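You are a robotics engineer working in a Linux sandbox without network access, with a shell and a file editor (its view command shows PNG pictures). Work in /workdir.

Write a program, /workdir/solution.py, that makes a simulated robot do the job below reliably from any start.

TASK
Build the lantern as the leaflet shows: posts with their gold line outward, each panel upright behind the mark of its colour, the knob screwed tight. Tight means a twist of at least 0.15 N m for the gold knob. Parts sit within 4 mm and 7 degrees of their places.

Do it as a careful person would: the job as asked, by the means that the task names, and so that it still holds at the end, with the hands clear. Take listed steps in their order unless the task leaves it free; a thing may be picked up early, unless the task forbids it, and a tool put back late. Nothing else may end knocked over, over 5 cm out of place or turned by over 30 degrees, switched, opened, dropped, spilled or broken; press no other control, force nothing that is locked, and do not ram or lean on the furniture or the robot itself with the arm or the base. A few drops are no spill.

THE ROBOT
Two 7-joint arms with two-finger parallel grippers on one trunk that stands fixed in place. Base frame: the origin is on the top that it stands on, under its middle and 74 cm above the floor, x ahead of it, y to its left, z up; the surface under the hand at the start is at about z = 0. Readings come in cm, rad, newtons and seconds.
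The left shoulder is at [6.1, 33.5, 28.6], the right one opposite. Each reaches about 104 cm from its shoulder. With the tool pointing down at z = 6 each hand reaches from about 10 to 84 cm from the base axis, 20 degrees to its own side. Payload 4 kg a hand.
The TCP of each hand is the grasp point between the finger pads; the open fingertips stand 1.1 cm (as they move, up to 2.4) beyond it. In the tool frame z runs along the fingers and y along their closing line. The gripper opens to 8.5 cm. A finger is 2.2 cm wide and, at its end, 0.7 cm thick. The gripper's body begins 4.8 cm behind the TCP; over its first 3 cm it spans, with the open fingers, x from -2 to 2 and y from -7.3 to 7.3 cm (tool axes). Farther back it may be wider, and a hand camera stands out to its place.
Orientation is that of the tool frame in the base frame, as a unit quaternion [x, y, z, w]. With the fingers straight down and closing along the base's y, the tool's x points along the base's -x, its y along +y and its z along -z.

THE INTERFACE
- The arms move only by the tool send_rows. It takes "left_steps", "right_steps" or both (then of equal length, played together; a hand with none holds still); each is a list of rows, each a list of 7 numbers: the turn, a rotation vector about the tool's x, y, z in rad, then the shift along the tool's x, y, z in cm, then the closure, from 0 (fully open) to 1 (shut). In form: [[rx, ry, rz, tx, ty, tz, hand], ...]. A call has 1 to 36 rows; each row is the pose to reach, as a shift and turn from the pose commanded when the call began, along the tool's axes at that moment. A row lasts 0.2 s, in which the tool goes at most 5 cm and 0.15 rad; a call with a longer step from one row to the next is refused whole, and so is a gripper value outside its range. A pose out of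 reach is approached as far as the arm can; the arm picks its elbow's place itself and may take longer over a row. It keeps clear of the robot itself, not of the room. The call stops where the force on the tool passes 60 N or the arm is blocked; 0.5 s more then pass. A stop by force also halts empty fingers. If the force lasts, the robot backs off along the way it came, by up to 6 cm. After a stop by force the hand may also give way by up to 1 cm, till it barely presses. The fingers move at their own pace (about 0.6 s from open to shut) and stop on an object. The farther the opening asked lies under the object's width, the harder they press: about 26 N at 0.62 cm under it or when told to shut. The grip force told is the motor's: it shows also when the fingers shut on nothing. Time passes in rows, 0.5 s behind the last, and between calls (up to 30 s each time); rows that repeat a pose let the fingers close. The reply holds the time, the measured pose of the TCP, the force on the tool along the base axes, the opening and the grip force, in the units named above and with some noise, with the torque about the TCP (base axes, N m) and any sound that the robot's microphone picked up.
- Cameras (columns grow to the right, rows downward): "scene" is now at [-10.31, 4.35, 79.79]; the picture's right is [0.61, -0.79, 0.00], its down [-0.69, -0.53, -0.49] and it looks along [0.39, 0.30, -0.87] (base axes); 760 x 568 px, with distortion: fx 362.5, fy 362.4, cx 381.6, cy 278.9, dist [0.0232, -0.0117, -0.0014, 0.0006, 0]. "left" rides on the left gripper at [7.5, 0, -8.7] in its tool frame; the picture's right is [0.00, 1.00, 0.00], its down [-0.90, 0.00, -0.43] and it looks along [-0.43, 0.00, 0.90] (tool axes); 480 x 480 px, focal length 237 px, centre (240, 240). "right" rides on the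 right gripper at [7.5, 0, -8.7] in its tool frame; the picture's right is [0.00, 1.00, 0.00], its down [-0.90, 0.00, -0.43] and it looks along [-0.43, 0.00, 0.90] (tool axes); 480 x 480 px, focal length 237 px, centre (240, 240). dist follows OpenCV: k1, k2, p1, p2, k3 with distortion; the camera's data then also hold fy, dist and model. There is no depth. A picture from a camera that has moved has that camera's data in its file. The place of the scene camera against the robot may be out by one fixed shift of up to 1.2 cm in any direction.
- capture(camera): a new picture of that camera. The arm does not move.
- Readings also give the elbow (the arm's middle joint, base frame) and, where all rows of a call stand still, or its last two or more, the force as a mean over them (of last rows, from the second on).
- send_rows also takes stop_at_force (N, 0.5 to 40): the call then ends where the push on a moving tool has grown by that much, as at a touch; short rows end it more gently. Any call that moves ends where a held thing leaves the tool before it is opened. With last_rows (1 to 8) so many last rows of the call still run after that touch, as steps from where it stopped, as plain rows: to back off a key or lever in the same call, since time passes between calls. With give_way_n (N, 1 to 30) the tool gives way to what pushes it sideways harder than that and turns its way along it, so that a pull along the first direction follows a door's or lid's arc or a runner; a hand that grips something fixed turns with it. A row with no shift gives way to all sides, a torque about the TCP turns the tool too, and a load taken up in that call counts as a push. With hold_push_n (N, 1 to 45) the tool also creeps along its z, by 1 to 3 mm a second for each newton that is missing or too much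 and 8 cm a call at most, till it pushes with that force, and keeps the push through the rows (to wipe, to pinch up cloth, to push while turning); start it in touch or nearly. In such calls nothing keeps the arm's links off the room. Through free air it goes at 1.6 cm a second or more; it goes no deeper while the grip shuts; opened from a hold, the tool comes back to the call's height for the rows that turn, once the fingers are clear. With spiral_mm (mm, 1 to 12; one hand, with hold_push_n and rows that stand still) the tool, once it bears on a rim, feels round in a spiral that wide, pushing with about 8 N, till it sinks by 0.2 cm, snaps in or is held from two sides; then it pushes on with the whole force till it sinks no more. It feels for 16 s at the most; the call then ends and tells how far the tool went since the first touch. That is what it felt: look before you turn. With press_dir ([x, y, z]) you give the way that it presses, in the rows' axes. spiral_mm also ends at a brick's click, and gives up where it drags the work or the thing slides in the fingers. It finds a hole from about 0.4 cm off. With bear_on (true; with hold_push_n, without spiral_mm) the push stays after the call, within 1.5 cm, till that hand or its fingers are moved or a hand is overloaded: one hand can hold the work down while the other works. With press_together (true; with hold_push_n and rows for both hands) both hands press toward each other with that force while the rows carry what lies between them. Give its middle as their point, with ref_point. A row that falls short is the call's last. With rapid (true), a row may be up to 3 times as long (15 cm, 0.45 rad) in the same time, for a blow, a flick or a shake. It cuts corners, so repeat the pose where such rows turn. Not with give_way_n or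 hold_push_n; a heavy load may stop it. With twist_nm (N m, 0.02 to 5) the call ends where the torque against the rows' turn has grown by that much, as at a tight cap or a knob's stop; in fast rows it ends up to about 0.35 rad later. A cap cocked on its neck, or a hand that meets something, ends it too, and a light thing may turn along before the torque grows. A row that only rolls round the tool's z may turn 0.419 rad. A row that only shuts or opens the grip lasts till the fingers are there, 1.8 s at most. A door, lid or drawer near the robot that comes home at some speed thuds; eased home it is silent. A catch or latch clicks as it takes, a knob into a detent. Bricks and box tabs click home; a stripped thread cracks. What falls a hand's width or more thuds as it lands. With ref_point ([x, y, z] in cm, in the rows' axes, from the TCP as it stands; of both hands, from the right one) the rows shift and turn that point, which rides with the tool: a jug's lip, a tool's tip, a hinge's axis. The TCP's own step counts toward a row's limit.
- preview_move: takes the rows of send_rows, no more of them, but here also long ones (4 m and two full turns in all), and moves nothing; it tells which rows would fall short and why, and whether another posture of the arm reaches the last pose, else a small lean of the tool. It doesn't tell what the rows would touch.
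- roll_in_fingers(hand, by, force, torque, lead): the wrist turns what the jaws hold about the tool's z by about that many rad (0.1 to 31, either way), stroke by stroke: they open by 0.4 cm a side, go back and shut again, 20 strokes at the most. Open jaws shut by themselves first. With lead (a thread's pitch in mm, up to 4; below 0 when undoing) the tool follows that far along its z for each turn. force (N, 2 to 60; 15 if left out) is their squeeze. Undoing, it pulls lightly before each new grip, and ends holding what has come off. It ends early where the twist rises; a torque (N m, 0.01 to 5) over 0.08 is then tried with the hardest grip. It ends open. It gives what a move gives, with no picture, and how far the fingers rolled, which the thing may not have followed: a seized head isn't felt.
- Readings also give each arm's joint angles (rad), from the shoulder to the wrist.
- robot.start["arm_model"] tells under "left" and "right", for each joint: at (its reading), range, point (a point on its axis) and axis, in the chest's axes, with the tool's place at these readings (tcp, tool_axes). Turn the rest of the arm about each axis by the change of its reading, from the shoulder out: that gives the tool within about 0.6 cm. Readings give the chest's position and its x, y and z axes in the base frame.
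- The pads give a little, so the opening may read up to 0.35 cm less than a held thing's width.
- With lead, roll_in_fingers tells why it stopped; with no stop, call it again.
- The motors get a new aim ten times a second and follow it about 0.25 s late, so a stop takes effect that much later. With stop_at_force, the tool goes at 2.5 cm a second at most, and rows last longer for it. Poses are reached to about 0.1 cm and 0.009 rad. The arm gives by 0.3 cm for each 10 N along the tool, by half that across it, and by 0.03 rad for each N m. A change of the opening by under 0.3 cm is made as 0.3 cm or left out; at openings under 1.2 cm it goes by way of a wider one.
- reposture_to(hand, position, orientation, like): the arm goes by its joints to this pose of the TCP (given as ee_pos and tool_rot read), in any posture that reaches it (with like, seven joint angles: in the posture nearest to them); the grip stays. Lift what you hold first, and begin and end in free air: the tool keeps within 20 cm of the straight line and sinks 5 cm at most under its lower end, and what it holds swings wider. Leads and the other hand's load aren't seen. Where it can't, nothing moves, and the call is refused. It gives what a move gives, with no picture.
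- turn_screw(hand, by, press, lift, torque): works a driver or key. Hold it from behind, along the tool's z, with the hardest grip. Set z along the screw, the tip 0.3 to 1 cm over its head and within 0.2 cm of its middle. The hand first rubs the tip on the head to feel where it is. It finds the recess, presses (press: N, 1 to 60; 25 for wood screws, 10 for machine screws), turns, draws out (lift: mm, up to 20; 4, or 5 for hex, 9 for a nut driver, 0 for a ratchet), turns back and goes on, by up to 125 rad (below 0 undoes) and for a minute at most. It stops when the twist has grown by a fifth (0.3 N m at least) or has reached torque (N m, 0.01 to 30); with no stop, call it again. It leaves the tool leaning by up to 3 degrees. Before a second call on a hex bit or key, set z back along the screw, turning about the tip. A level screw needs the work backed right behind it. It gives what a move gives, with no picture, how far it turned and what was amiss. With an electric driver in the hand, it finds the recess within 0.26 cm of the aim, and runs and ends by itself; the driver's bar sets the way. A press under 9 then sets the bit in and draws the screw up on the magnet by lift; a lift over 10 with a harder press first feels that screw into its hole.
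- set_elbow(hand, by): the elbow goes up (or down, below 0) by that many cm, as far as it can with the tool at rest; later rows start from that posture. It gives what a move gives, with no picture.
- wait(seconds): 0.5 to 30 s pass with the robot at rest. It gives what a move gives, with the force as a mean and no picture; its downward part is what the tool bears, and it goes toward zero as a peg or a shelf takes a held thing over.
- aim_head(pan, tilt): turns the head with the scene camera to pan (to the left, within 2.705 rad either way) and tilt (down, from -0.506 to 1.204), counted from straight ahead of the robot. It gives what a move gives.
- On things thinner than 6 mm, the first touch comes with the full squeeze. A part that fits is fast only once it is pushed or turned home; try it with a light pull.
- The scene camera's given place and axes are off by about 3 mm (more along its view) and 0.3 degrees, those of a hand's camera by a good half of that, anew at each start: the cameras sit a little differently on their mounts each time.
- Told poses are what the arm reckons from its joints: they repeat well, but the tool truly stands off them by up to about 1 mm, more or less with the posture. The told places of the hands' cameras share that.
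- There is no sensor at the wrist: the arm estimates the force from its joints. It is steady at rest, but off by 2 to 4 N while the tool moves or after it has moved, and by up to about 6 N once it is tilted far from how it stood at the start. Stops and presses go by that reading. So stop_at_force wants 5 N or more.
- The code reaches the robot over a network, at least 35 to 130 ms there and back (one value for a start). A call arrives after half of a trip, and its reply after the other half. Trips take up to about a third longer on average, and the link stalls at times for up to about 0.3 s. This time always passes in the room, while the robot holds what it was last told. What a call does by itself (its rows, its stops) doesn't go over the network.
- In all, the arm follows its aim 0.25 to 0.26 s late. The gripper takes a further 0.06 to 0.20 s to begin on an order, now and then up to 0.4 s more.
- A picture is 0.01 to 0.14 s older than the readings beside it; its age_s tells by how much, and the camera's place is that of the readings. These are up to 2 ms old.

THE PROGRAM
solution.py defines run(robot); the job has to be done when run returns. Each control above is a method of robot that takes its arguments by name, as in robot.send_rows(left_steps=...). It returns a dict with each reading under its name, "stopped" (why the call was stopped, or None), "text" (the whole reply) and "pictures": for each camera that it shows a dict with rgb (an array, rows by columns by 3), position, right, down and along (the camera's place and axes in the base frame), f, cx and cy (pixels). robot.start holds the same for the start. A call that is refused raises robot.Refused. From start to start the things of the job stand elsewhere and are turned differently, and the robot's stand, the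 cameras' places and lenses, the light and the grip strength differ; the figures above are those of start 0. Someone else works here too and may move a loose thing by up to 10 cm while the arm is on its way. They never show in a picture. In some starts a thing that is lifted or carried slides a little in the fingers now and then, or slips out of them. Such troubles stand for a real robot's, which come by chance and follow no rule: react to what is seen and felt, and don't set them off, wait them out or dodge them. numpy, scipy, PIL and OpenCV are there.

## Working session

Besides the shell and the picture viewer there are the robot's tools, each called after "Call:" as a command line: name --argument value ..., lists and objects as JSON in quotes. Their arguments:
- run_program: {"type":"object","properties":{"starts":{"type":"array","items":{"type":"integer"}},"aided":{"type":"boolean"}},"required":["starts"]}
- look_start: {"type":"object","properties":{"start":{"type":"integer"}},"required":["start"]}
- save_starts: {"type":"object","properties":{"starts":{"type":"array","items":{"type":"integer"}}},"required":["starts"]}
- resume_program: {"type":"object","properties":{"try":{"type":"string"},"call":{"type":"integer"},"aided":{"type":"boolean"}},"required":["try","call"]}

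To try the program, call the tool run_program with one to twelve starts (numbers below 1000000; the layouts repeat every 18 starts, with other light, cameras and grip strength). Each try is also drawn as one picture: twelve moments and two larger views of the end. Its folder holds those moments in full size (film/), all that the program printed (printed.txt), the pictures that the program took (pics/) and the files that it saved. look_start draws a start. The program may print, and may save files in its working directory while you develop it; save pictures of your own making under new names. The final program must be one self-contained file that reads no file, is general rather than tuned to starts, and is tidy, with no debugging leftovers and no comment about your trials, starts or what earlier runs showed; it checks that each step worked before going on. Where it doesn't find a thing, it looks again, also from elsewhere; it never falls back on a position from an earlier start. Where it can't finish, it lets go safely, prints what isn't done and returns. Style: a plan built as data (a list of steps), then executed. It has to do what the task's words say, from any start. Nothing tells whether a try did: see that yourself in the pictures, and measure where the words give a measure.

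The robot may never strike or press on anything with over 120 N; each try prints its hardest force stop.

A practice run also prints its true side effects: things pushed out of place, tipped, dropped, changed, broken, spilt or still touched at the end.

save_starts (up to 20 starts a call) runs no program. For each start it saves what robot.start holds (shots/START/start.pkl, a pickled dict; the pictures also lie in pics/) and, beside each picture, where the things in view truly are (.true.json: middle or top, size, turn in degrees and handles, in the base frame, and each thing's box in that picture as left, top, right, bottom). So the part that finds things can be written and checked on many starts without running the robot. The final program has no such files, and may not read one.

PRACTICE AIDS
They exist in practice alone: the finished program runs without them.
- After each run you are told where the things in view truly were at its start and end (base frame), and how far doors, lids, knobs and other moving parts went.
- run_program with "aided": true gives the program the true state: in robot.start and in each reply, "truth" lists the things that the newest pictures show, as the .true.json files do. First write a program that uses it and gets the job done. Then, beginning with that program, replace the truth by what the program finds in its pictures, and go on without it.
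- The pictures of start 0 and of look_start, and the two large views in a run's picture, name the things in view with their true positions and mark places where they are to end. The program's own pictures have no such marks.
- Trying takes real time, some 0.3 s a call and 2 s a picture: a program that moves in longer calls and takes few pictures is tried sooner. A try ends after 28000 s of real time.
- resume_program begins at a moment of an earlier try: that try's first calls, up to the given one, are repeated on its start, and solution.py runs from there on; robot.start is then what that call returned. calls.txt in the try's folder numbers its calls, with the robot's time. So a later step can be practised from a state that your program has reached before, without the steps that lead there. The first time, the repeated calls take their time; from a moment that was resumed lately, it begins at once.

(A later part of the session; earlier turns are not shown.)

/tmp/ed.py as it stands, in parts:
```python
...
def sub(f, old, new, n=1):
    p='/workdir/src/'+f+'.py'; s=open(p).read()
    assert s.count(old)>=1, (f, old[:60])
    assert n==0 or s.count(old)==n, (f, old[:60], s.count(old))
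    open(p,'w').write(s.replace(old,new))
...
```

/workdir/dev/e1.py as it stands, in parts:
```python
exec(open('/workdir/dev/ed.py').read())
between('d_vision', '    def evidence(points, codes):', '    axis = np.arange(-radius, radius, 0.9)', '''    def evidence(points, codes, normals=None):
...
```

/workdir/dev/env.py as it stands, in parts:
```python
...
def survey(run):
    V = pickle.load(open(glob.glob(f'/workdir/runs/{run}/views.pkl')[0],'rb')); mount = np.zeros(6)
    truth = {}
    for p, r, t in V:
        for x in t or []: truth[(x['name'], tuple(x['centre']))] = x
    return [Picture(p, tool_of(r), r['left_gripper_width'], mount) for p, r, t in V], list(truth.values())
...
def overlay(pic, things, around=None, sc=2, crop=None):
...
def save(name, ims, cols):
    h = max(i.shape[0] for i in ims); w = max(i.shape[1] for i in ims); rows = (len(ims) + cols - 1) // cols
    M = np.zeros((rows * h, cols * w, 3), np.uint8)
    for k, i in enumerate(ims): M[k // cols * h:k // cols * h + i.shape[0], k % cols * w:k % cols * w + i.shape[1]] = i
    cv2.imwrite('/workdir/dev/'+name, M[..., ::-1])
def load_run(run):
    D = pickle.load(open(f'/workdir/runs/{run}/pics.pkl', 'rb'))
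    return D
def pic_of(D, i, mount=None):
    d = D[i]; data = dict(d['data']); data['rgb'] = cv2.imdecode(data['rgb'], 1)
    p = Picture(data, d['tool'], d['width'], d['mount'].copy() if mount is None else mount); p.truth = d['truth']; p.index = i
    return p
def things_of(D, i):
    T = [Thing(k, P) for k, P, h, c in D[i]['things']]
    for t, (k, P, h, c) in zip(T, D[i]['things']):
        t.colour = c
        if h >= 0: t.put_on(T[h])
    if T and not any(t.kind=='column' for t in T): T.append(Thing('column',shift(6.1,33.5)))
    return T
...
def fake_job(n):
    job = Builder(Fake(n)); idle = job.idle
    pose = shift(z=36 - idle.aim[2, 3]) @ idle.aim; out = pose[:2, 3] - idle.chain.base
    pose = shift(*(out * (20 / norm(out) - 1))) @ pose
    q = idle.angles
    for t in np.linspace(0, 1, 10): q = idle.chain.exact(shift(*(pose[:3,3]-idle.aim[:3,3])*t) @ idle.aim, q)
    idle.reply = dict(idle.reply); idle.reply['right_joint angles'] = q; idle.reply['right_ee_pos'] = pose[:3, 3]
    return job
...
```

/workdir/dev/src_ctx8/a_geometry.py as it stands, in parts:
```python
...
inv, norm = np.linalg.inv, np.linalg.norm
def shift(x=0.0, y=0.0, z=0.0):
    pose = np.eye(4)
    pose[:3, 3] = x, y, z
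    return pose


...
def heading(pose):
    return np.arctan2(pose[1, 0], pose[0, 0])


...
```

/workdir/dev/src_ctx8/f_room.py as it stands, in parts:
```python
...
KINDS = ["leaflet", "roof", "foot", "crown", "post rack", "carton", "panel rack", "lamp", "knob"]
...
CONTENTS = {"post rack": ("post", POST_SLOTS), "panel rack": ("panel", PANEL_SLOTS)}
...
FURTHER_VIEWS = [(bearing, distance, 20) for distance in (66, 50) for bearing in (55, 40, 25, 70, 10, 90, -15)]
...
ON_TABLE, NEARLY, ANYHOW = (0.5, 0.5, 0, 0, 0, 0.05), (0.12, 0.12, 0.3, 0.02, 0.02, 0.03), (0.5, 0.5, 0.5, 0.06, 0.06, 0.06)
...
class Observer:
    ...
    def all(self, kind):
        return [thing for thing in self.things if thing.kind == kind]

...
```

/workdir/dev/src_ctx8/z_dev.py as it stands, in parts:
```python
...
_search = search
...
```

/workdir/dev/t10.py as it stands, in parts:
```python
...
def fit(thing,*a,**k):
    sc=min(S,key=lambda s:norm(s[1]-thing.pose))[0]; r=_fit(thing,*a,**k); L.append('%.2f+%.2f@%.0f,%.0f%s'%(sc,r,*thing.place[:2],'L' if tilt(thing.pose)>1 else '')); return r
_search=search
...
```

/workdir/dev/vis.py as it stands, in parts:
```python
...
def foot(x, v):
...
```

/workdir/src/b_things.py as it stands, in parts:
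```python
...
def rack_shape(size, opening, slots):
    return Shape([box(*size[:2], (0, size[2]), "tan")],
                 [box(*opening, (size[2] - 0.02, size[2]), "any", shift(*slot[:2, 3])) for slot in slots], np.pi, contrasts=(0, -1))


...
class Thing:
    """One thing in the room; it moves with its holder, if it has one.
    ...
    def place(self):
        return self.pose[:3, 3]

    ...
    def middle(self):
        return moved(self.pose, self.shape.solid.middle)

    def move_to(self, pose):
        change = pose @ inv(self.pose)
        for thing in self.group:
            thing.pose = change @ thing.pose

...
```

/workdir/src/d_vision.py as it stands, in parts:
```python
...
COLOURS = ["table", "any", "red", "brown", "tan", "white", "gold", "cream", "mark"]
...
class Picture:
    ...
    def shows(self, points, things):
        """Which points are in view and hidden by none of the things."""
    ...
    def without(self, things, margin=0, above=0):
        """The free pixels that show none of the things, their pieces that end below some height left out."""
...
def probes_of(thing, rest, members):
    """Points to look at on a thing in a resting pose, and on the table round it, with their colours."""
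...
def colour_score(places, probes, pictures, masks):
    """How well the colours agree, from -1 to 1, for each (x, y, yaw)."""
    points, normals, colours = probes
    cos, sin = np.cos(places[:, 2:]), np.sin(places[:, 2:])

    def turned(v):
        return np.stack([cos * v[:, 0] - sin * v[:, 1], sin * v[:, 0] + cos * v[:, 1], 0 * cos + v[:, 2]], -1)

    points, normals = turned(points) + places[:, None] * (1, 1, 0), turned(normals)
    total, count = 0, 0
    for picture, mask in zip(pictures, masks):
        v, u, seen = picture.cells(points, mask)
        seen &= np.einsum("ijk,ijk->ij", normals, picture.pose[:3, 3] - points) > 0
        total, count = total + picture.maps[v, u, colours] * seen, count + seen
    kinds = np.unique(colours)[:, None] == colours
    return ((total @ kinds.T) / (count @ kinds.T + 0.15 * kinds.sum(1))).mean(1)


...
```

```bash
cd /workdir; cat src/z_dev.py dev/patch.py dev/env.py dev/lg.sh
```

```text
# ======== dev logging
import pickle, traceback, time
np.set_printoptions(precision=3, suppress=True, linewidth=200)
_log = open('log.txt', 'w'); _pics = []; _truth = {}; _J = []
def log(*a): print(*a, file=_log, flush=True)
def _f(v, n=2): return '[' + ' '.join(('%.' + str(n) + 'f') % x for x in v) + ']'
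_call = Arm.call; _n = [0]; _verbose = [False]
def call(self, control, aim, **kw):
    t0 = time.time()
    try:
        return _call(self, control, aim, **kw)
    finally:
        r = self.reply; _n[0] += 1
        extra = [l for l in r['text'].split('\n') if not l.startswith(('left', 'right', 'chest', 'head', 'time'))]
        extra = ['TOUCH' if 'changed by as much' in e else e for e in extra]
        if _verbose[0] or extra:
            log('   #%d' % _n[0], control[:4], 't%.0f' % r['time_s'], _f(self.pose[:3, 3]), 'e', _f((self.pose - aim)[:3, 3]) if aim is not None else '', 'F', _f(self.reading('wrist_force'), 0), 'w', self.width, *extra)
Arm.call = call
Job = Builder
_picture = Job.picture
def picture(self, *a, **k):
    cap = self.robot.capture; got = {}
    class R:
        def capture(s, **kw):
            got.update(cap(**kw)); return got
    real, self.robot = self.robot, R()
    try: p = _picture(self, *a, **k)
    finally: self.robot = real
    _n[0] += 1
    d = dict(got['pictures']['left']); d['rgb'] = cv2.imencode('.png', d['rgb'])[1]
    p.index = len(_pics); p.truth = got.get('truth') or []
    _pics.append(dict(data=d, tool=self.arm.pose, width=self.arm.opening, truth=p.truth, mount=self.mount.copy(), call=_n[0],
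        things=[(t.kind, t.pose, self.things.index(t.holder) if t.holder else -1, t.colour) for t in self.things], load=self.load and self.things.index(self.load.part)))
    return p
Job.picture = picture
def _err(thing, pictures):
    c = [t for p in pictures[-1:] for t in p.truth if t['name'].endswith(thing.kind)]
    if not c: return ''
    mid = moved(thing.pose, thing.shape.solid.middle)
    t = min(c, key=lambda t: norm(mid - t['centre']))
    rep = np.degrees(thing.shape.repeat) or 1e-9
    return 'T %s yaw %.1f tilt %s/%.0f' % (_f(t['centre'] - mid), (t['yaw'] - np.degrees(heading(thing.pose)) + rep / 2) % rep - rep / 2, t['tilt'], np.degrees(tilt(thing.pose)))
_fit = fit; _quiet = [False]
def fit(thing, pictures, *a, **kw):
    before = thing.pose
    share = _fit(thing, pictures, *a, **kw); _last[:] = [pictures]
    d = unscrew(inv(before) @ thing.pose)
    if not _quiet[0]: log('  fit', thing.kind, [p.index for p in pictures][-2:], 's%.2f' % share, 'd', _f(d[:3]), _f(d[3:] * 1000, 0), 'z %.2f' % thing.place[2], _err(thing, pictures))
    return share
_best = best_fit; _last = []
def best_fit(thing, starts, merit, **kw):
    before = thing.pose; M = []; _quiet[0] = True
    try: r = _best(thing, starts, lambda: M.append(merit()) or M[-1], **kw)
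    finally: _quiet[0] = False
    d = unscrew(inv(before) @ thing.pose)
    log('  best', thing.kind, [p.index for p in _last[0]][-2:], _f(sorted(M)[::-1][:3]), 'd', _f(d[:3]), _f(d[3:] * 1000, 0), 'z %.2f' % thing.place[2], _err(thing, _last[0]))
    return r
_fallen = search_fallen
def search_fallen(*a):
    r = _fallen(*a); log('  fallen', a[0].kind, *['%.2f %s %.0f' % (x[0], _f(x[1][:3, 3], 1), np.degrees(tilt(x[1]))) for x in r[:1]]); return r
_agreement = agreement
def agreement(*a):
    r = _agreement(*a)
    if r < 0.3: log('  agree', a[0][0].kind, '%.2f' % r)
    return r
_search = search
def search(*a):
    r = _search(*a); log('  search', a[0].kind, *['%.2f %s' % (x[0], _f(x[1][:3, 3], 1)) for x in r[:1]]); return r
_choose = choose_moves
def choose_moves(*a, **kw):
    t0 = time.process_time(); r = _choose(*a, **kw)
    if r: log(' moves', a[0][0].kind, ['%.1f@%d' % (m.cost, round(np.degrees(np.arcsin(-m.grasp[2, 0])))) for m in r], 'q', *[_f(q) for m in r[:1] for q in (m.pick_angles, m.place_angles)], '%.1fs' % (time.process_time() - t0))
    return r
_pinch = Job.pinch
def pinch(self, move):
    try: _pinch(self, move)
    finally: log('  pinch', move.part.kind, 't%.0f' % self.arm.reply['time_s'], 'w %.2f' % self.arm.width, 'lean %.0f' % np.degrees(np.arcsin(-move.grasp[2, 0])))
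Job.pinch = pinch
def _wrap(name, verbose=False):
    f = getattr(Job, name)
    def g(self, *a, **kw):
        log(name.upper(), '#%d' % _n[0], *[x if isinstance(x, str) else x.kind for x in a if isinstance(x, (str, Thing, Fitting))]); _J[:] = [self]
        old, _verbose[0] = _verbose[0], verbose
        try: return f(self, *a, **kw)
        except Trouble as e:
            log('  TROUBLE', name, e); raise
        finally: _verbose[0] = old
    setattr(Job, name, g)
for _name in DEV_WRAP: _wrap(_name.rstrip('!'), _name.endswith('!'))
PLAN = [s._replace(action=getattr(Job, s.action.__name__)) for s in PLAN]
_run = run
def run(robot):
    t0 = time.time()
    try: _run(robot)
    except Exception:
        log(traceback.format_exc()); print(traceback.format_exc()[-400:])
    log('END mount', _J and _J[0].mount, 'cpu %.0f wall %.0f rss %.0f' % (time.process_time(), time.time() - t0, __import__('resource').getrusage(0).ru_maxrss / 1e3))
    pickle.dump(_pics, open('pics.pkl', 'wb'))

DEV_WRAP = ['survey', 'read_foot', 'read_posts', 'read_panels', 'set_aside', 'assemble', 'lower', 'check_seated', 'screw_knob', 'turn_home!', 'recover', 'find_lost', 'examine', 'put_back', 'give_up']
import pickle, glob, json, time, sys
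for f in ['a_geometry','b_things','c_arm','d_vision','e_plan','f_room','g_build']: exec(compile(open(f'/workdir/src/{f}.py').read(), f, 'exec'))
np.set_printoptions(precision=3, suppress=True, linewidth=170)
def tool_of(r, side='left'):
    T = shift(*r[side+'_ee_pos']); T[:3,:3] = Rotation.from_quat(r[side+'_tool_rot']).as_matrix(); return T
def survey(run):
    V = pickle.load(open(glob.glob(f'/workdir/runs/{run}/views.pkl')[0],'rb')); mount = np.zeros(6)
    truth = {}
    for p, r, t in V:
        for x in t or []: truth[(x['name'], tuple(x['centre']))] = x
    return [Picture(p, tool_of(r), r['left_gripper_width'], mount) for p, r, t in V], list(truth.values())
def true_thing(t):
    kind = t['name'].split()[-1]
    P = shift(t['centre'][0], t['centre'][1], t['foot_top_z'][0]) @ spin(Z, t['yaw']*DEG)
    if kind == 'post': P = P @ shift(0.16)
    if kind == 'knob' and t['tilt'] > 45: P = P @ shift(0, 1.65, 1.33) @ spin(X, np.pi/2)
    th = Thing(kind, P); th.colour = t['name'].split()[0]; return th
def overlay(pic, things, around=None, sc=2, crop=None):
    im = cv2.resize(np.clip(pic.rgb,0,255).astype(np.uint8), None, fx=sc, fy=sc, interpolation=cv2.INTER_CUBIC)
    if things:
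        pt, n, px, f = find_edges(pic, things, around or things, 1.5)
        for a, b, ok in zip(pic.pixels(pt), px, f):
            cv2.circle(im, tuple(((a+.5)*sc).astype(int)), 1, (0,255,0) if ok and norm(a-b)<.8 else (255,0,255), -1)
    if crop is not None:
        c, h = ((pic.pixels(crop[0])+.5)*sc).astype(int), int(crop[1]*sc)
        im = np.pad(im, ((h,h),(h,h),(0,0))); c = np.clip(c, 0, 480*sc); im = im[c[1]:c[1]+2*h, c[0]:c[0]+2*h]
    return im
def save(name, ims, cols):
    h = max(i.shape[0] for i in ims); w = max(i.shape[1] for i in ims); rows = (len(ims) + cols - 1) // cols
    M = np.zeros((rows * h, cols * w, 3), np.uint8)
    for k, i in enumerate(ims): M[k // cols * h:k // cols * h + i.shape[0], k % cols * w:k % cols * w + i.shape[1]] = i
    cv2.imwrite('/workdir/dev/'+name, M[..., ::-1])
def load_run(run):
    D = pickle.load(open(f'/workdir/runs/{run}/pics.pkl', 'rb'))
    return D
def pic_of(D, i, mount=None):
    d = D[i]; data = dict(d['data']); data['rgb'] = cv2.imdecode(data['rgb'], 1)
    p = Picture(data, d['tool'], d['width'], d['mount'].copy() if mount is None else mount); p.truth = d['truth']; p.index = i
    return p
def things_of(D, i):
    T = [Thing(k, P) for k, P, h, c in D[i]['things']]
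    for t, (k, P, h, c) in zip(T, D[i]['things']):
        t.colour = c
        if h >= 0: t.put_on(T[h])
    if T and not any(t.kind=='column' for t in T): T.append(Thing('column',shift(6.1,33.5)))
    return T
class Fake:
    def __init__(s, n): s.start = pickle.load(open(f'/workdir/shots/{n}/start.pkl', 'rb'))
def fake_job(n):
    job = Builder(Fake(n)); idle = job.idle
    pose = shift(z=36 - idle.aim[2, 3]) @ idle.aim; out = pose[:2, 3] - idle.chain.base
    pose = shift(*(out * (20 / norm(out) - 1))) @ pose
    q = idle.angles
    for t in np.linspace(0, 1, 10): q = idle.chain.exact(shift(*(pose[:3,3]-idle.aim[:3,3])*t) @ idle.aim, q)
    idle.reply = dict(idle.reply); idle.reply['right_joint angles'] = q; idle.reply['right_ee_pos'] = pose[:3, 3]
    return job
def topview(things, marks=(), sc=5):
    im = np.full((120*sc, 120*sc, 3), 255, np.uint8); px = lambda p: (np.c_[105 - p[:,1], 105 - p[:,0]] * sc).astype(np.int32)
    col = dict(any=(90,90,90), red=(220,30,30), brown=(100,60,40), tan=(220,180,120), white=(200,200,200), gold=(230,190,0))
    for r in (25, 62, 84): cv2.circle(im, tuple(px(np.array([[6,33]]))[0]), r*sc, (180,180,255))
    cv2.circle(im, tuple(px(np.array([[6,33]]))[0]), 5*sc, (0,0,255))
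    for t in things:
        for pc in t.shape.solid.pieces: cv2.fillConvexPoly(im, cv2.convexHull(px(moved(t.pose, pc.corners))), col[pc.colour])
    for k, m in enumerate(marks): cv2.putText(im, str(k), tuple(px(np.array([m]))[0]), 0, 0.5, (0,120,0), 2)
    return im
#!/bin/bash
# compact log: lg.sh run
grep -vE "agree|search|best foot|(fit|best) (roof|crown|knob|panel rack|post rack|foot|lamp)|^ moves" runs/$1/log.txt | cut -c1-${2:-150}
```

```bash
cd /workdir; cat > dev/t60.py <<'E'
exec(open('/workdir/dev/env.py').read())
import os
_fit=fit; _search=search
def fit(t,*a,**k):
    r=_fit(t,*a,**k)
    if t.kind in W: print('   fit',t.kind,'%.2f'%r,t.place.round(1),round(np.degrees(heading(t.pose))%180))
    return r
def search(t,*a):
    r=_search(t,*a)
    if t.kind in W: print(' search',t.kind,[(round(float(s),2),p[:2,3].round(1).tolist()) for s,p in r[:6]])
    return r
W=['post rack','panel rack']
for run in sys.argv[1:]:
    D=load_run(run); job=fake_job(int(run.split('start')[1])%18); n=next(i for i,d in enumerate(D) if len({t[0] for t in d['things']}-{'carton','leaflet','column'})>=9)
    P=[pic_of(D,i,job.mount) for i in range(n)]; it=iter(P); job.high_view=lambda *a:[p for p in [next(it,None)] if p]
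    job.arm.go=lambda *a,**k:None; job.arm.grip=lambda *a:None; t0=time.time()
    FURTHER_VIEWS[:]=[]
    try: job.survey()
    except Trouble as e: print(run,e)
    old=things_of(D,n+10); print([(t.kind,t.place.round(1),round(np.degrees(heading(t.pose))%180)) for t in old if t.kind in W])
    r=[t for t in old if t.kind=='post rack'][0]
    save('o.png',[overlay(p,[r],old,crop=(r.middle,100)) for p in P],4)
E
python dev/t60.py 028_start54
```

```text
 search post rack [(0.6, [51.0, -0.6]), (0.6, [51.1, -0.5]), (0.6, [54.1, 2.8]), (0.58, [53.5, 3.0]), (0.58, [53.6, 2.8]), (0.58, [54.0, 3.0])]
   fit post rack 0.47 [51.5 -0.2  0. ] 3
   fit post rack 0.49 [54.5  3.2  0. ] 93
   fit post rack 0.49 [54.5  3.2  0. ] 92
   fit post rack 0.41 [55.  -6.1  0. ] 91
   fit post rack 0.35 [54.3 -3.   0. ] 80
   fit post rack 0.33 [54.3 -5.   0. ] 79
 search panel rack [(0.74, [3.5, 64.7]), (0.73, [3.5, 64.9]), (0.73, [3.8, 65.3]), (0.73, [3.5, 64.9]), (0.73, [3.6, 65.5]), (0.7, [4.3, 65.2])]
   fit panel rack 0.46 [ 3.  64.9  0. ] 75
   fit panel rack 0.29 [ 4.1 65.5  0. ] 66
   fit panel rack 0.55 [ 7.4 15.6  0. ] 97
   fit panel rack 0.38 [68.1 71.6  0. ] 89
   fit panel rack 0.30 [69.1 70.3  0. ] 78
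   fit panel rack 0.28 [69.2 74.4  0. ] 80
028_start54 not found: post rack
[('post rack', array([ 3.8, 65.5,  0. ]), 165), ('panel rack', array([ 7.5, 15.9,  0. ]), 98)]
```

```bash
cd /workdir; cat >> dev/t60.py <<'E'
    print([(t.kind,t.place.round(1)) for t in job.things if not t.holder]); print([(t.kind,t.place.round(1)) for t in old if not t.holder])
    pr=probes_of(r,np.eye(4),r.group); print(pr[2][:15], np.bincount(pr[2]))
    known=[t for t in job.things if t.kind in ('column','leaflet','roof','foot','crown')]
    masks=[p.without(known) for p in P]
    for c in (15,60,None): print(c,colour_score(np.array([[*r.place[:2],heading(r.pose)]]),[a[:c] for a in pr],P,masks))
E
python dev/t60.py 028_start54 | tail -7
```

```text
[('post rack', array([ 3.8, 65.5,  0. ]), 165), ('panel rack', array([ 7.5, 15.9,  0. ]), 98)]
[('column', array([ 6., 33.,  0.])), ('leaflet', array([50.4, 39.8,  0. ])), ('roof', array([28.3, 11.9,  0. ])), ('foot', array([25., 40.,  0.])), ('crown', array([25.8, 69.5,  0. ])), ('carton', array([54.9, -2.8,  0. ])), ('panel rack', array([ 7.4, 15.6,  0. ])), ('lamp', array([ 7.6, 44. ,  0. ])), ('knob', array([ 4.9, 50.3,  1.7]))]
[('leaflet', array([50.5, 39.9,  0. ])), ('roof', array([28.3, 11.9,  0. ])), ('foot', array([24.7, 40.2,  0. ])), ('crown', array([25.8, 69.5,  0. ])), ('post rack', array([ 3.8, 65.5,  0. ])), ('carton', array([54.8, -2.8,  0. ])), ('panel rack', array([ 7.5, 15.9,  0. ])), ('lamp', array([ 7.7, 44. ,  0. ])), ('knob', array([ 5.7, 50.3,  0. ])), ('column', array([ 6.1, 33.5,  0. ]))]
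[2 4 1 0 2 4 0 1 2 4 0 1 2 4 0] [54 16 65  0 65]
15 [0.591]
60 [0.475]
None [0.399]
```

View /workdir/dev/o.png

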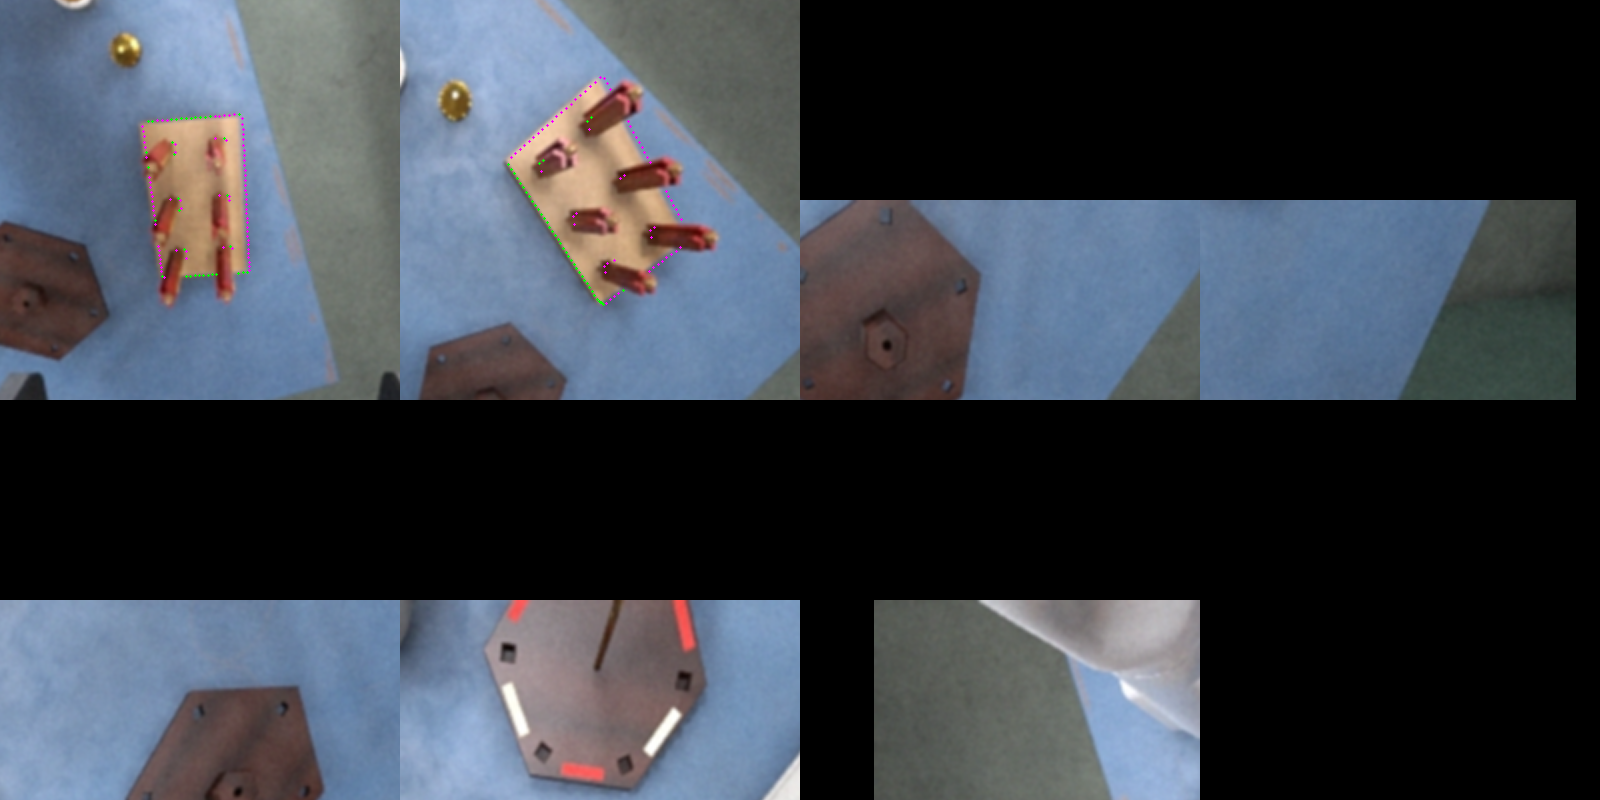

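```bash
cd /workdir; ls runs | tr '\n' ' '; echo; ls runs/*/pics.pkl | wc -l; cat > dev/t61.py <<'E'
# survey margins: per kind best true and best false candidate (colour score, share)
exec(open('/workdir/dev/env.py').read())
import os
exec(os.environ.get('PRE',''))
KS=os.environ.get('KS','post rack,panel rack').split(',')
for run in sys.argv[1:]:
    if not os.path.exists(f'/workdir/runs/{run}/pics.pkl'): continue
    D=load_run(run); job=fake_job(int(run.split('start')[1])%18); n=next(i for i,d in enumerate(D) if len({t[0] for t in d['things']}-{'carton','leaflet','column'})>=9)
    P=[pic_of(D,i,job.mount) for i in range(n)]; old=things_of(D,n+10); out=[]
    for kind in KS:
        true=[t for t in old if t.kind==kind]
        if not true: continue
        true=true[0]; known=[t for t in old if (t.holder or t).kind in ['column']+KINDS[:KINDS.index(kind)]]
        for t in known: t.colour=None
        thing=Thing(kind,np.eye(4)); c,slots=CONTENTS.get(kind,(None,[]))
        for s in slots: Thing(c,s,thing)
        tried=[]
        for score,pose in search(thing,P,known,job.chain.base+(35,10),68):
            if score>0.2 and len(tried)<6 and all(norm((pose-o)[:3])>1.5 for *_,o in tried):
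                thing.move_to(pose); sh=fit(thing,P,known+thing.group,2*np.array(ON_TABLE),shift(*thing.middle),reaches=(6,4,3,2,1.5),members=[thing]); tried.append((score,sh,thing.pose))
        good=[(s,h) for s,h,p in tried if norm((p-true.pose)[:2,3])<1.5]; bad=[(s,h) for s,h,p in tried if norm((p-true.pose)[:2,3])>6]
        b=lambda l:'%.2f+%.2f'%max(l,key=sum,default=(0,0))
        out.append('%s T %s F %s'%(kind,b(good),b(bad)))
    print(run,n,' | '.join(out),flush=True)
E
```

```text
002_start1 003_start0 004_start0 005_start12 006_start12 007_start1 007_start12 007_start2 007_start3 007_start4 007_start6 009_start0 009_start7 010_start0 010_start1 010_start2 010_start3 010_start4 010_start5 010_start6 010_start7 010_start8 011_start2 011_start3 012_start3 013_start3 014_start3 015_start3 016_start3 017_start3 018_start3 019_start3 020_start0 020_start12 020_start7 020_start9 021_start1 021_start10 021_start11 021_start13 021_start14 021_start15 021_start16 021_start2 021_start4 021_start5 021_start6 021_start8 022_start18 022_start21 022_start23 022_start25 022_start29 022_start35 023_start29 024_start29 025_start36 025_start39 025_start43 025_start47 025_start49 025_start53 026_start22 026_start28 026_start31 026_start34 026_start36 026_start39 027_start22 027_start28 027_start36 027_start39 028_start54 028_start55 028_start56 028_start57 028_start58 028_start59 028_start60 028_start61 028_start62 028_start63 028_start64 028_start65 029_start73 029_start75 029_start77 029_start79 029_start80 029_start81 030_start60 030_start84 030_start85 030_start86 030_start87 030_start88 
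66
```

```bash
cd /workdir; R=$(ls runs | grep -E "^0(28|29|30)" | tr '\n' ' '); (python dev/t61.py $R > dev/o1.txt &  PRE='
def rack_shape(size, opening, slots):
    return Shape([box(*size[:2], (0, size[2]), "tan")],
                 [box(*opening, (size[2] - 0.02, size[2]), "tan", shift(*slot[:2, 3])) for slot in slots], np.pi, contrasts=(0, -1))
SHAPES["post rack"]=rack_shape(POST_RACK, (1.2, 1.2), POST_SLOTS);SHAPES["panel rack"]=rack_shape(PANEL_RACK, (6.45, 0.55), PANEL_SLOTS)' python dev/t61.py $R > dev/o2.txt; wait); paste dev/o1.txt <(cut -d' ' -f3- dev/o2.txt) | sed 's/ rack//g'
```

```text
028_start54 7 post T 0.00+0.00 F 0.60+0.49 | panel T 0.70+0.56 F 0.61+0.30	post T 0.59+0.73 F 0.55+0.46 | panel T 0.70+0.56 F 0.61+0.30
028_start56 7 post T 0.75+0.75 F 0.52+0.39 | panel T 0.72+0.59 F 0.53+0.33	post T 0.71+0.75 F 0.55+0.44 | panel T 0.72+0.59 F 0.54+0.30
028_start58 7 post T 0.70+0.79 F 0.56+0.36 | panel T 0.73+0.63 F 0.54+0.26	post T 0.66+0.79 F 0.55+0.44 | panel T 0.74+0.64 F 0.54+0.27
028_start60 7 post T 0.75+0.70 F 0.52+0.43 | panel T 0.72+0.55 F 0.52+0.29	post T 0.69+0.70 F 0.53+0.44 | panel T 0.72+0.55 F 0.53+0.29
028_start64 7 post T 0.77+0.72 F 0.53+0.39 | panel T 0.71+0.62 F 0.54+0.29	post T 0.75+0.71 F 0.53+0.37 | panel T 0.71+0.62 F 0.53+0.29
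028_start65 7 post T 0.71+0.64 F 0.52+0.35 | panel T 0.74+0.52 F 0.53+0.26	post T 0.68+0.64 F 0.55+0.45 | panel T 0.74+0.52 F 0.53+0.23
029_start73 7 post T 0.73+0.71 F 0.52+0.40 | panel T 0.72+0.61 F 0.52+0.21	post T 0.69+0.72 F 0.54+0.42 | panel T 0.72+0.61 F 0.52+0.17
029_start75 7 post T 0.77+0.61 F 0.55+0.44 | panel T 0.73+0.57 F 0.53+0.35	post T 0.73+0.62 F 0.54+0.43 | panel T 0.73+0.57 F 0.53+0.35
029_start77 7 post T 0.79+0.81 F 0.54+0.34 | panel T 0.75+0.69 F 0.52+0.37	post T 0.75+0.81 F 0.49+0.45 | panel T 0.75+0.69 F 0.52+0.25
029_start79 7 post T 0.79+0.76 F 0.00+0.00 | panel T 0.71+0.57 F 0.56+0.45	post T 0.75+0.77 F 0.48+0.32 | panel T 0.70+0.56 F 0.52+0.27
029_start80 7 post T 0.77+0.80 F 0.53+0.36 | panel T 0.73+0.66 F 0.52+0.33	post T 0.76+0.79 F 0.54+0.40 | panel T 0.73+0.66 F 0.52+0.33
029_start81 7 post T 0.79+0.90 F 0.54+0.40 | panel T 0.75+0.82 F 0.52+0.30	post T 0.76+0.90 F 0.45+0.48 | panel T 0.74+0.82 F 0.51+0.27
030_start60 7 post T 0.75+0.76 F 0.55+0.40 | panel T 0.71+0.53 F 0.52+0.24	post T 0.70+0.77 F 0.53+0.39 | panel T 0.71+0.53 F 0.52+0.25
030_start84 7 post T 0.81+0.72 F 0.53+0.35 | panel T 0.67+0.48 F 0.53+0.27	post T 0.80+0.71 F 0.55+0.33 | panel T 0.65+0.39 F 0.53+0.20
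030_start85 7 post T 0.68+0.63 F 0.57+0.37 | panel T 0.69+0.51 F 0.52+0.30	post T 0.62+0.64 F 0.54+0.45 | panel T 0.69+0.51 F 0.52+0.32
030_start86 7 post T 0.77+0.73 F 0.53+0.37 | panel T 0.75+0.71 F 0.52+0.30	post T 0.73+0.74 F 0.54+0.38 | panel T 0.75+0.71 F 0.52+0.31
030_start87 7 post T 0.80+0.73 F 0.54+0.35 | panel T 0.81+0.70 F 0.51+0.38	post T 0.78+0.73 F 0.49+0.35 | panel T 0.81+0.70 F 0.51+0.38
030_start88 7 post T 0.75+0.73 F 0.51+0.34 | panel T 0.70+0.62 F 0.52+0.32	post T 0.71+0.72 F 0.53+0.40 | panel T 0.70+0.62 F 0.53+0.26
```

```bash
cd /workdir; python - <<'E'
exec(open('/workdir/dev/ed.py').read())
sub('b_things','(size[2] - 0.02, size[2]), "any", shift','(size[2] - 0.02, size[2]), "tan", shift')
E
cat dev/ed.py; grep -n '"tan", shift' src/b_things.py
cat > dev/t62.py <<'E'
exec(open('/workdir/dev/env.py').read())
import os
KS=os.environ.get('KS','post rack,panel rack').split(',')
def perkind(thing,pose,P,known):
    pr=probes_of(thing,np.eye(4),thing.group); masks=[p.without(known) for p in P]
    return ' '.join('%s %.2f'%(COLOURS[c],colour_score(np.array([[*pose[:2,3],heading(pose)]]),[a[pr[2]==c] for a in pr],P,masks)[0]) for c in np.unique(pr[2]))
for run in sys.argv[1:]:
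    if not os.path.exists(f'/workdir/runs/{run}/pics.pkl'): continue
    D=load_run(run); job=fake_job(int(run.split('start')[1])%18); n=next(i for i,d in enumerate(D) if len({t[0] for t in d['things']}-{'carton','leaflet','column'})>=9)
    P=[pic_of(D,i,job.mount) for i in range(n)]; old=things_of(D,n+10); out=[]
    for kind in KS:
        true=[t for t in old if t.kind==kind]
        if not true: continue
        true=true[0]; known=[t for t in old if (t.holder or t).kind in ['column']+KINDS[:KINDS.index(kind)]]
        thing=Thing(kind,np.eye(4)); c,slots=CONTENTS.get(kind,(None,[]))
        for s in slots: Thing(c,s,thing)
        R=search(thing,P,known,job.chain.base+(35,10),68)
        g=[p for s,p in R if norm((p-true.pose)[:2,3])<1.5][:1]; b=[p for s,p in R if norm((p-true.pose)[:2,3])>6][:1]
        out.append('%s T %s F %s'%(kind,*[perkind(thing,l[0],P,known) if l else '-' for l in (g,b)]))
    print(run,' | '.join(out),flush=True)
E
(python dev/t62.py 028_start54 028_start58 028_start65 029_start73 > dev/o1.txt & python dev/t62.py 030_start84 030_start85 030_start88 029_start79 > dev/o2.txt; wait); cat dev/o1.txt dev/o2.txt
```

```text
import re
def sub(f, old, new, n=1):
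    p='/workdir/src/'+f+'.py'; s=open(p).read()
    assert s.count(old)>=1, (f, old[:60])
    assert n==0 or s.count(old)==n, (f, old[:60], s.count(old))
    open(p,'w').write(s.replace(old,new))
def between(f, a, b, new):
    p='/workdir/src/'+f+'.py'; s=open(p).read()
    i=s.index(a); j=len(s) if b is None else s.index(b,i)
    open(p,'w').write(s[:i]+new+s[j:])
78:                 [box(*opening, (size[2] - 0.02, size[2]), "tan", shift(*slot[:2, 3])) for slot in slots], np.pi, contrasts=(0, -1))
028_start54 post rack T table 0.70 red 0.46 tan 0.62 F table 0.91 red 0.03 tan 0.70 | panel rack T table 0.61 any 0.92 tan 0.57 F table 0.90 any 0.92 tan 0.00
028_start58 post rack T table 0.65 red 0.70 tan 0.62 F table 0.78 red 0.04 tan 0.83 | panel rack T table 0.81 any 0.81 tan 0.59 F table 0.81 any 0.80 tan -0.00
028_start65 post rack T table 0.72 red 0.70 tan 0.62 F table 0.78 red 0.04 tan 0.84 | panel rack T table 0.69 any 0.91 tan 0.62 F table 0.67 any 0.85 tan 0.08
029_start73 post rack T table 0.78 red 0.71 tan 0.60 F table 0.78 red 0.02 tan 0.84 | panel rack T table 0.62 any 0.90 tan 0.65 F table 0.77 any 0.91 tan -0.10
030_start84 post rack T table 0.94 red 0.77 tan 0.70 F table 0.78 red 0.02 tan 0.85 | panel rack T table 0.58 any 0.75 tan 0.63 F table 0.85 any 0.91 tan -0.15
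030_start85 post rack T table 0.55 red 0.69 tan 0.63 F table 0.76 red 0.01 tan 0.84 | panel rack T table 0.54 any 0.90 tan 0.62 F table 0.81 any 0.80 tan -0.00
030_start88 post rack T table 0.88 red 0.69 tan 0.56 F table 0.76 red 0.03 tan 0.80 | panel rack T table 0.63 any 0.86 tan 0.60 F table 0.84 any 0.91 tan -0.12
029_start79 post rack T table 0.93 red 0.75 tan 0.59 F table 0.66 red 0.03 tan 0.76 | panel rack T table 0.61 any 0.81 tan 0.69 F table 0.75 any 0.76 tan 0.04
```

```bash
cd /workdir; python - <<'E'
exec(open('/workdir/dev/ed.py').read())
sub('d_vision','''    """How well the colours agree, from -1 to 1, for each (x, y, yaw)."""''','''    """How well the colours agree, up to 1, for each (x, y, yaw); a colour that is all but missing weighs heavily."""''')
sub('d_vision','''    return ((total @ kinds.T) / (count @ kinds.T + 0.15 * kinds.sum(1))).mean(1)
''','''    each = (total @ kinds.T) / (count @ kinds.T + 0.15 * kinds.sum(1))
    return each.mean(1) + 2 * np.minimum(each[:, 1:].min(1) - 0.3, 0) / len(kinds)
''')
E
sed -i 's/reaches=(6,4,3,2,1.5),members/reaches=(10,8,6,4,2) if kind in BYSTANDERS else (6,4,3,2,1.5),members/' dev/t61.py
export KS='leaflet,roof,foot,crown,post rack,carton,panel rack,lamp,knob'
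(python dev/t61.py 028_start54 028_start56 028_start58 028_start60 028_start64 028_start65 029_start73 029_start75 029_start77 > dev/o1.txt & python dev/t61.py 029_start79 029_start80 029_start81 030_start84 030_start85 030_start86 030_start87 030_start88 025_start53 > dev/o2.txt; wait); cat dev/o1.txt dev/o2.txt | sed 's/ rack//g; s/0\././g; s/ T / /g; s/ F /\//g'
```

```text
028_start54 7 leaflet .79+.32/.69+.32 | roof .86+.56/.29+.38 | foot .61+.57/.43+.35 | crown .95+.69/.58+.34 | post .59+.73/.34+.50 | carton .82+.51/.00+.00 | panel .70+.56/.41+.29 | lamp .68+.77/.35+.34 | knob .76+.55/.00+.00
028_start56 7 leaflet .77+.77/.77+.46 | roof .87+.68/.37+.35 | foot .77+.72/.55+.34 | crown .91+.69/.51+.36 | post .72+.55/.39+.44 | carton .78+.48/.00+.00 | panel .72+.59/.34+.26 | lamp .76+.68/.00+.00 | knob .76+.71/.00+.00
028_start58 7 leaflet .83+.74/.74+.40 | roof .87+.68/.39+.31 | foot .74+.75/.51+.34 | crown .86+.72/.54+.34 | post .68+.78/.38+.40 | carton .78+.63/.00+.00 | panel .74+.63/.33+.36 | lamp .77+.74/.00+.00 | knob .74+.62/.00+.00
028_start60 7 leaflet .77+.57/.75+.27 | roof .89+.52/.34+.43 | foot .67+.47/.48+.40 | crown .91+.78/.54+.35 | post .69+.69/.36+.47 | carton .77+.58/.00+.00 | panel .72+.55/.32+.24 | lamp .74+.66/.00+.00 | knob .69+.73/.00+.00
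028_start64 7 leaflet .82+.73/.00+.00 | roof .90+.67/.39+.34 | foot .75+.71/.49+.40 | crown .93+.80/.52+.33 | post .75+.71/.37+.37 | carton .78+.60/.00+.00 | panel .72+.62/.36+.22 | lamp .80+.74/.00+.00 | knob .75+.72/.00+.00
028_start65 7 leaflet .81+.56/.00+.00 | roof .78+.57/.31+.39 | foot .77+.61/.49+.41 | crown .88+.64/.52+.33 | post .68+.64/.38+.40 | carton .78+.59/.00+.00 | panel .74+.52/.00+.00 | lamp .55+.67/.00+.00 | knob .71+.50/.21+.37
029_start73 7 leaflet .80+.64/.76+.41 | roof .88+.60/.32+.34 | foot .73+.61/.50+.31 | crown .94+.61/.49+.29 | post .69+.70/.36+.36 | carton .78+.52/.00+.00 | panel .72+.61/.36+.20 | lamp .79+.74/.00+.00 | knob .72+.50/.00+.00
029_start75 7 leaflet .81+.80/.00+.00 | roof .89+.54/.38+.37 | foot .75+.56/.44+.36 | crown .82+.58/.53+.29 | post .73+.62/.00+.00 | carton .78+.54/.00+.00 | panel .73+.57/.33+.27 | lamp .79+.66/.00+.00 | knob .78+.51/.00+.00
029_start77 7 leaflet .77+.64/.00+.00 | roof .92+.76/.36+.39 | foot .81+.82/.55+.31 | crown .82+.73/.52+.29 | post .75+.81/.00+.00 | carton .76+.75/.00+.00 | panel .76+.70/.36+.40 | lamp .81+.90/.00+.00 | knob .71+.51/.70+.64
029_start79 7 leaflet .80+.65/.71+.46 | roof .91+.65/.43+.38 | foot .81+.73/.43+.33 | crown .88+.63/.47+.33 | post .75+.76/.00+.00 | carton .76+.64/.72+.27 | panel .71+.56/.39+.25 | lamp .53+.86/.00+.00 | knob .72+.67/.69+.51
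029_start80 7 leaflet .83+.75/.00+.00 | roof .91+.64/.40+.36 | foot .76+.71/.47+.40 | crown .92+.70/.55+.25 | post .76+.80/.36+.37 | carton .78+.54/.00+.00 | panel .73+.66/.33+.36 | lamp .80+.74/.00+.00 | knob .78+.69/.00+.00
029_start81 7 leaflet .80+.74/.00+.00 | roof .93+.79/.00+.00 | foot .78+.85/.47+.47 | crown .80+.76/.52+.35 | post .76+.90/.32+.51 | carton .76+.71/.00+.00 | panel .75+.82/.33+.44 | lamp .82+.87/.00+.00 | knob .80+.71/.69+.60
030_start84 7 leaflet .82+.73/.00+.00 | roof .85+.57/.51+.31 | foot .72+.66/.48+.27 | crown .94+.61/.51+.33 | post .80+.71/.36+.35 | carton .78+.59/.00+.00 | panel .66+.47/.00+.00 | lamp .78+.71/.00+.00 | knob .71+.61/.00+.00
030_start85 7 leaflet .83+.52/.72+.42 | roof .87+.51/.38+.36 | foot .76+.61/.47+.30 | crown .92+.56/.54+.35 | post .63+.63/.53+.37 | carton .79+.57/.70+.28 | panel .69+.51/.32+.35 | lamp .78+.62/.00+.00 | knob .70+.65/.00+.00
030_start86 7 leaflet .81+.45/.00+.00 | roof .85+.71/.37+.34 | foot .79+.68/.47+.30 | crown .85+.62/.55+.27 | post .73+.73/.35+.36 | carton .78+.67/.00+.00 | panel .76+.70/.33+.28 | lamp .79+.76/.00+.00 | knob .76+.73/.00+.00
030_start87 7 leaflet .79+.75/.73+.49 | roof .92+.64/.49+.35 | foot .81+.78/.46+.42 | crown .89+.75/.62+.32 | post .78+.73/.29+.39 | carton .75+.57/.00+.00 | panel .81+.70/.00+.00 | lamp .77+.83/.00+.00 | knob .78+.74/.67+.62
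030_start88 7 leaflet .81+.69/.00+.00 | roof .89+.56/.36+.32 | foot .71+.70/.47+.37 | crown .92+.71/.50+.35 | post .69+.72/.38+.49 | carton .78+.52/.70+.28 | panel .70+.62/.32+.32 | lamp .79+.69/.00+.00 | knob .77+.65/.00+.00
025_start53 7 leaflet .82+.57/.00+.00 | roof .89+.68/.36+.38 | foot .77+.73/.48+.34 | crown .92+.76/.49+.32 | post .75+.87/.36+.44 | carton .78+.52/.00+.00 | panel .73+.67/.35+.30 | lamp .76+.74/.00+.00 | knob .82+.74/.00+.00
```

```bash
cd /workdir; cat > dev/t63.py <<'E'
exec(open('/workdir/dev/env.py').read())
ims=[]
for run in sys.argv[1:]:
    D=load_run(run); job=fake_job(int(run.split('start')[1])%18); n=7
    P=[pic_of(D,i,job.mount) for i in range(n)]; old=things_of(D,n+10); true=[t for t in old if t.kind=='knob'][0]; known=[t for t in old if t is not true]
    thing=Thing('knob',np.eye(4)); foot=[t for t in old if t.kind=='foot'][0]
    s,p=[(s,p) for s,p in search(thing,P,known,job.chain.base+(35,10),68) if norm((p-true.pose)[:2,3])>6][0]
    thing.move_to(p); print(run,s,p[:3,3],'from foot',norm(p[:2,3]-foot.place[:2]),'true from foot',norm(true.place-foot.place))
    q=[q for q in P if q.shows(thing.middle[None],known)[0]][0]; ims.append(overlay(q,[thing],crop=(thing.middle,90)))
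save('o.png',ims,4)
E
python dev/t63.py 029_start77 029_start79 029_start81 030_start87
```

```text
029_start77 0.7019392906515451 [-10.35    1.34    1.353] from foot 88.28136316234432 true from foot 18.413807183823025
029_start79 0.6909310934187352 [-10.055   1.504   1.353] from foot 81.19313936092387 true from foot 18.99285805037818
029_start81 0.7170435027515785 [-10.528   1.378   1.353] from foot 99.39858808484067 true from foot 25.529950355474718
030_start87 0.6865709625202122 [-10.281   1.467   1.353] from foot 82.78787284012239 true from foot 18.725419861002614
```

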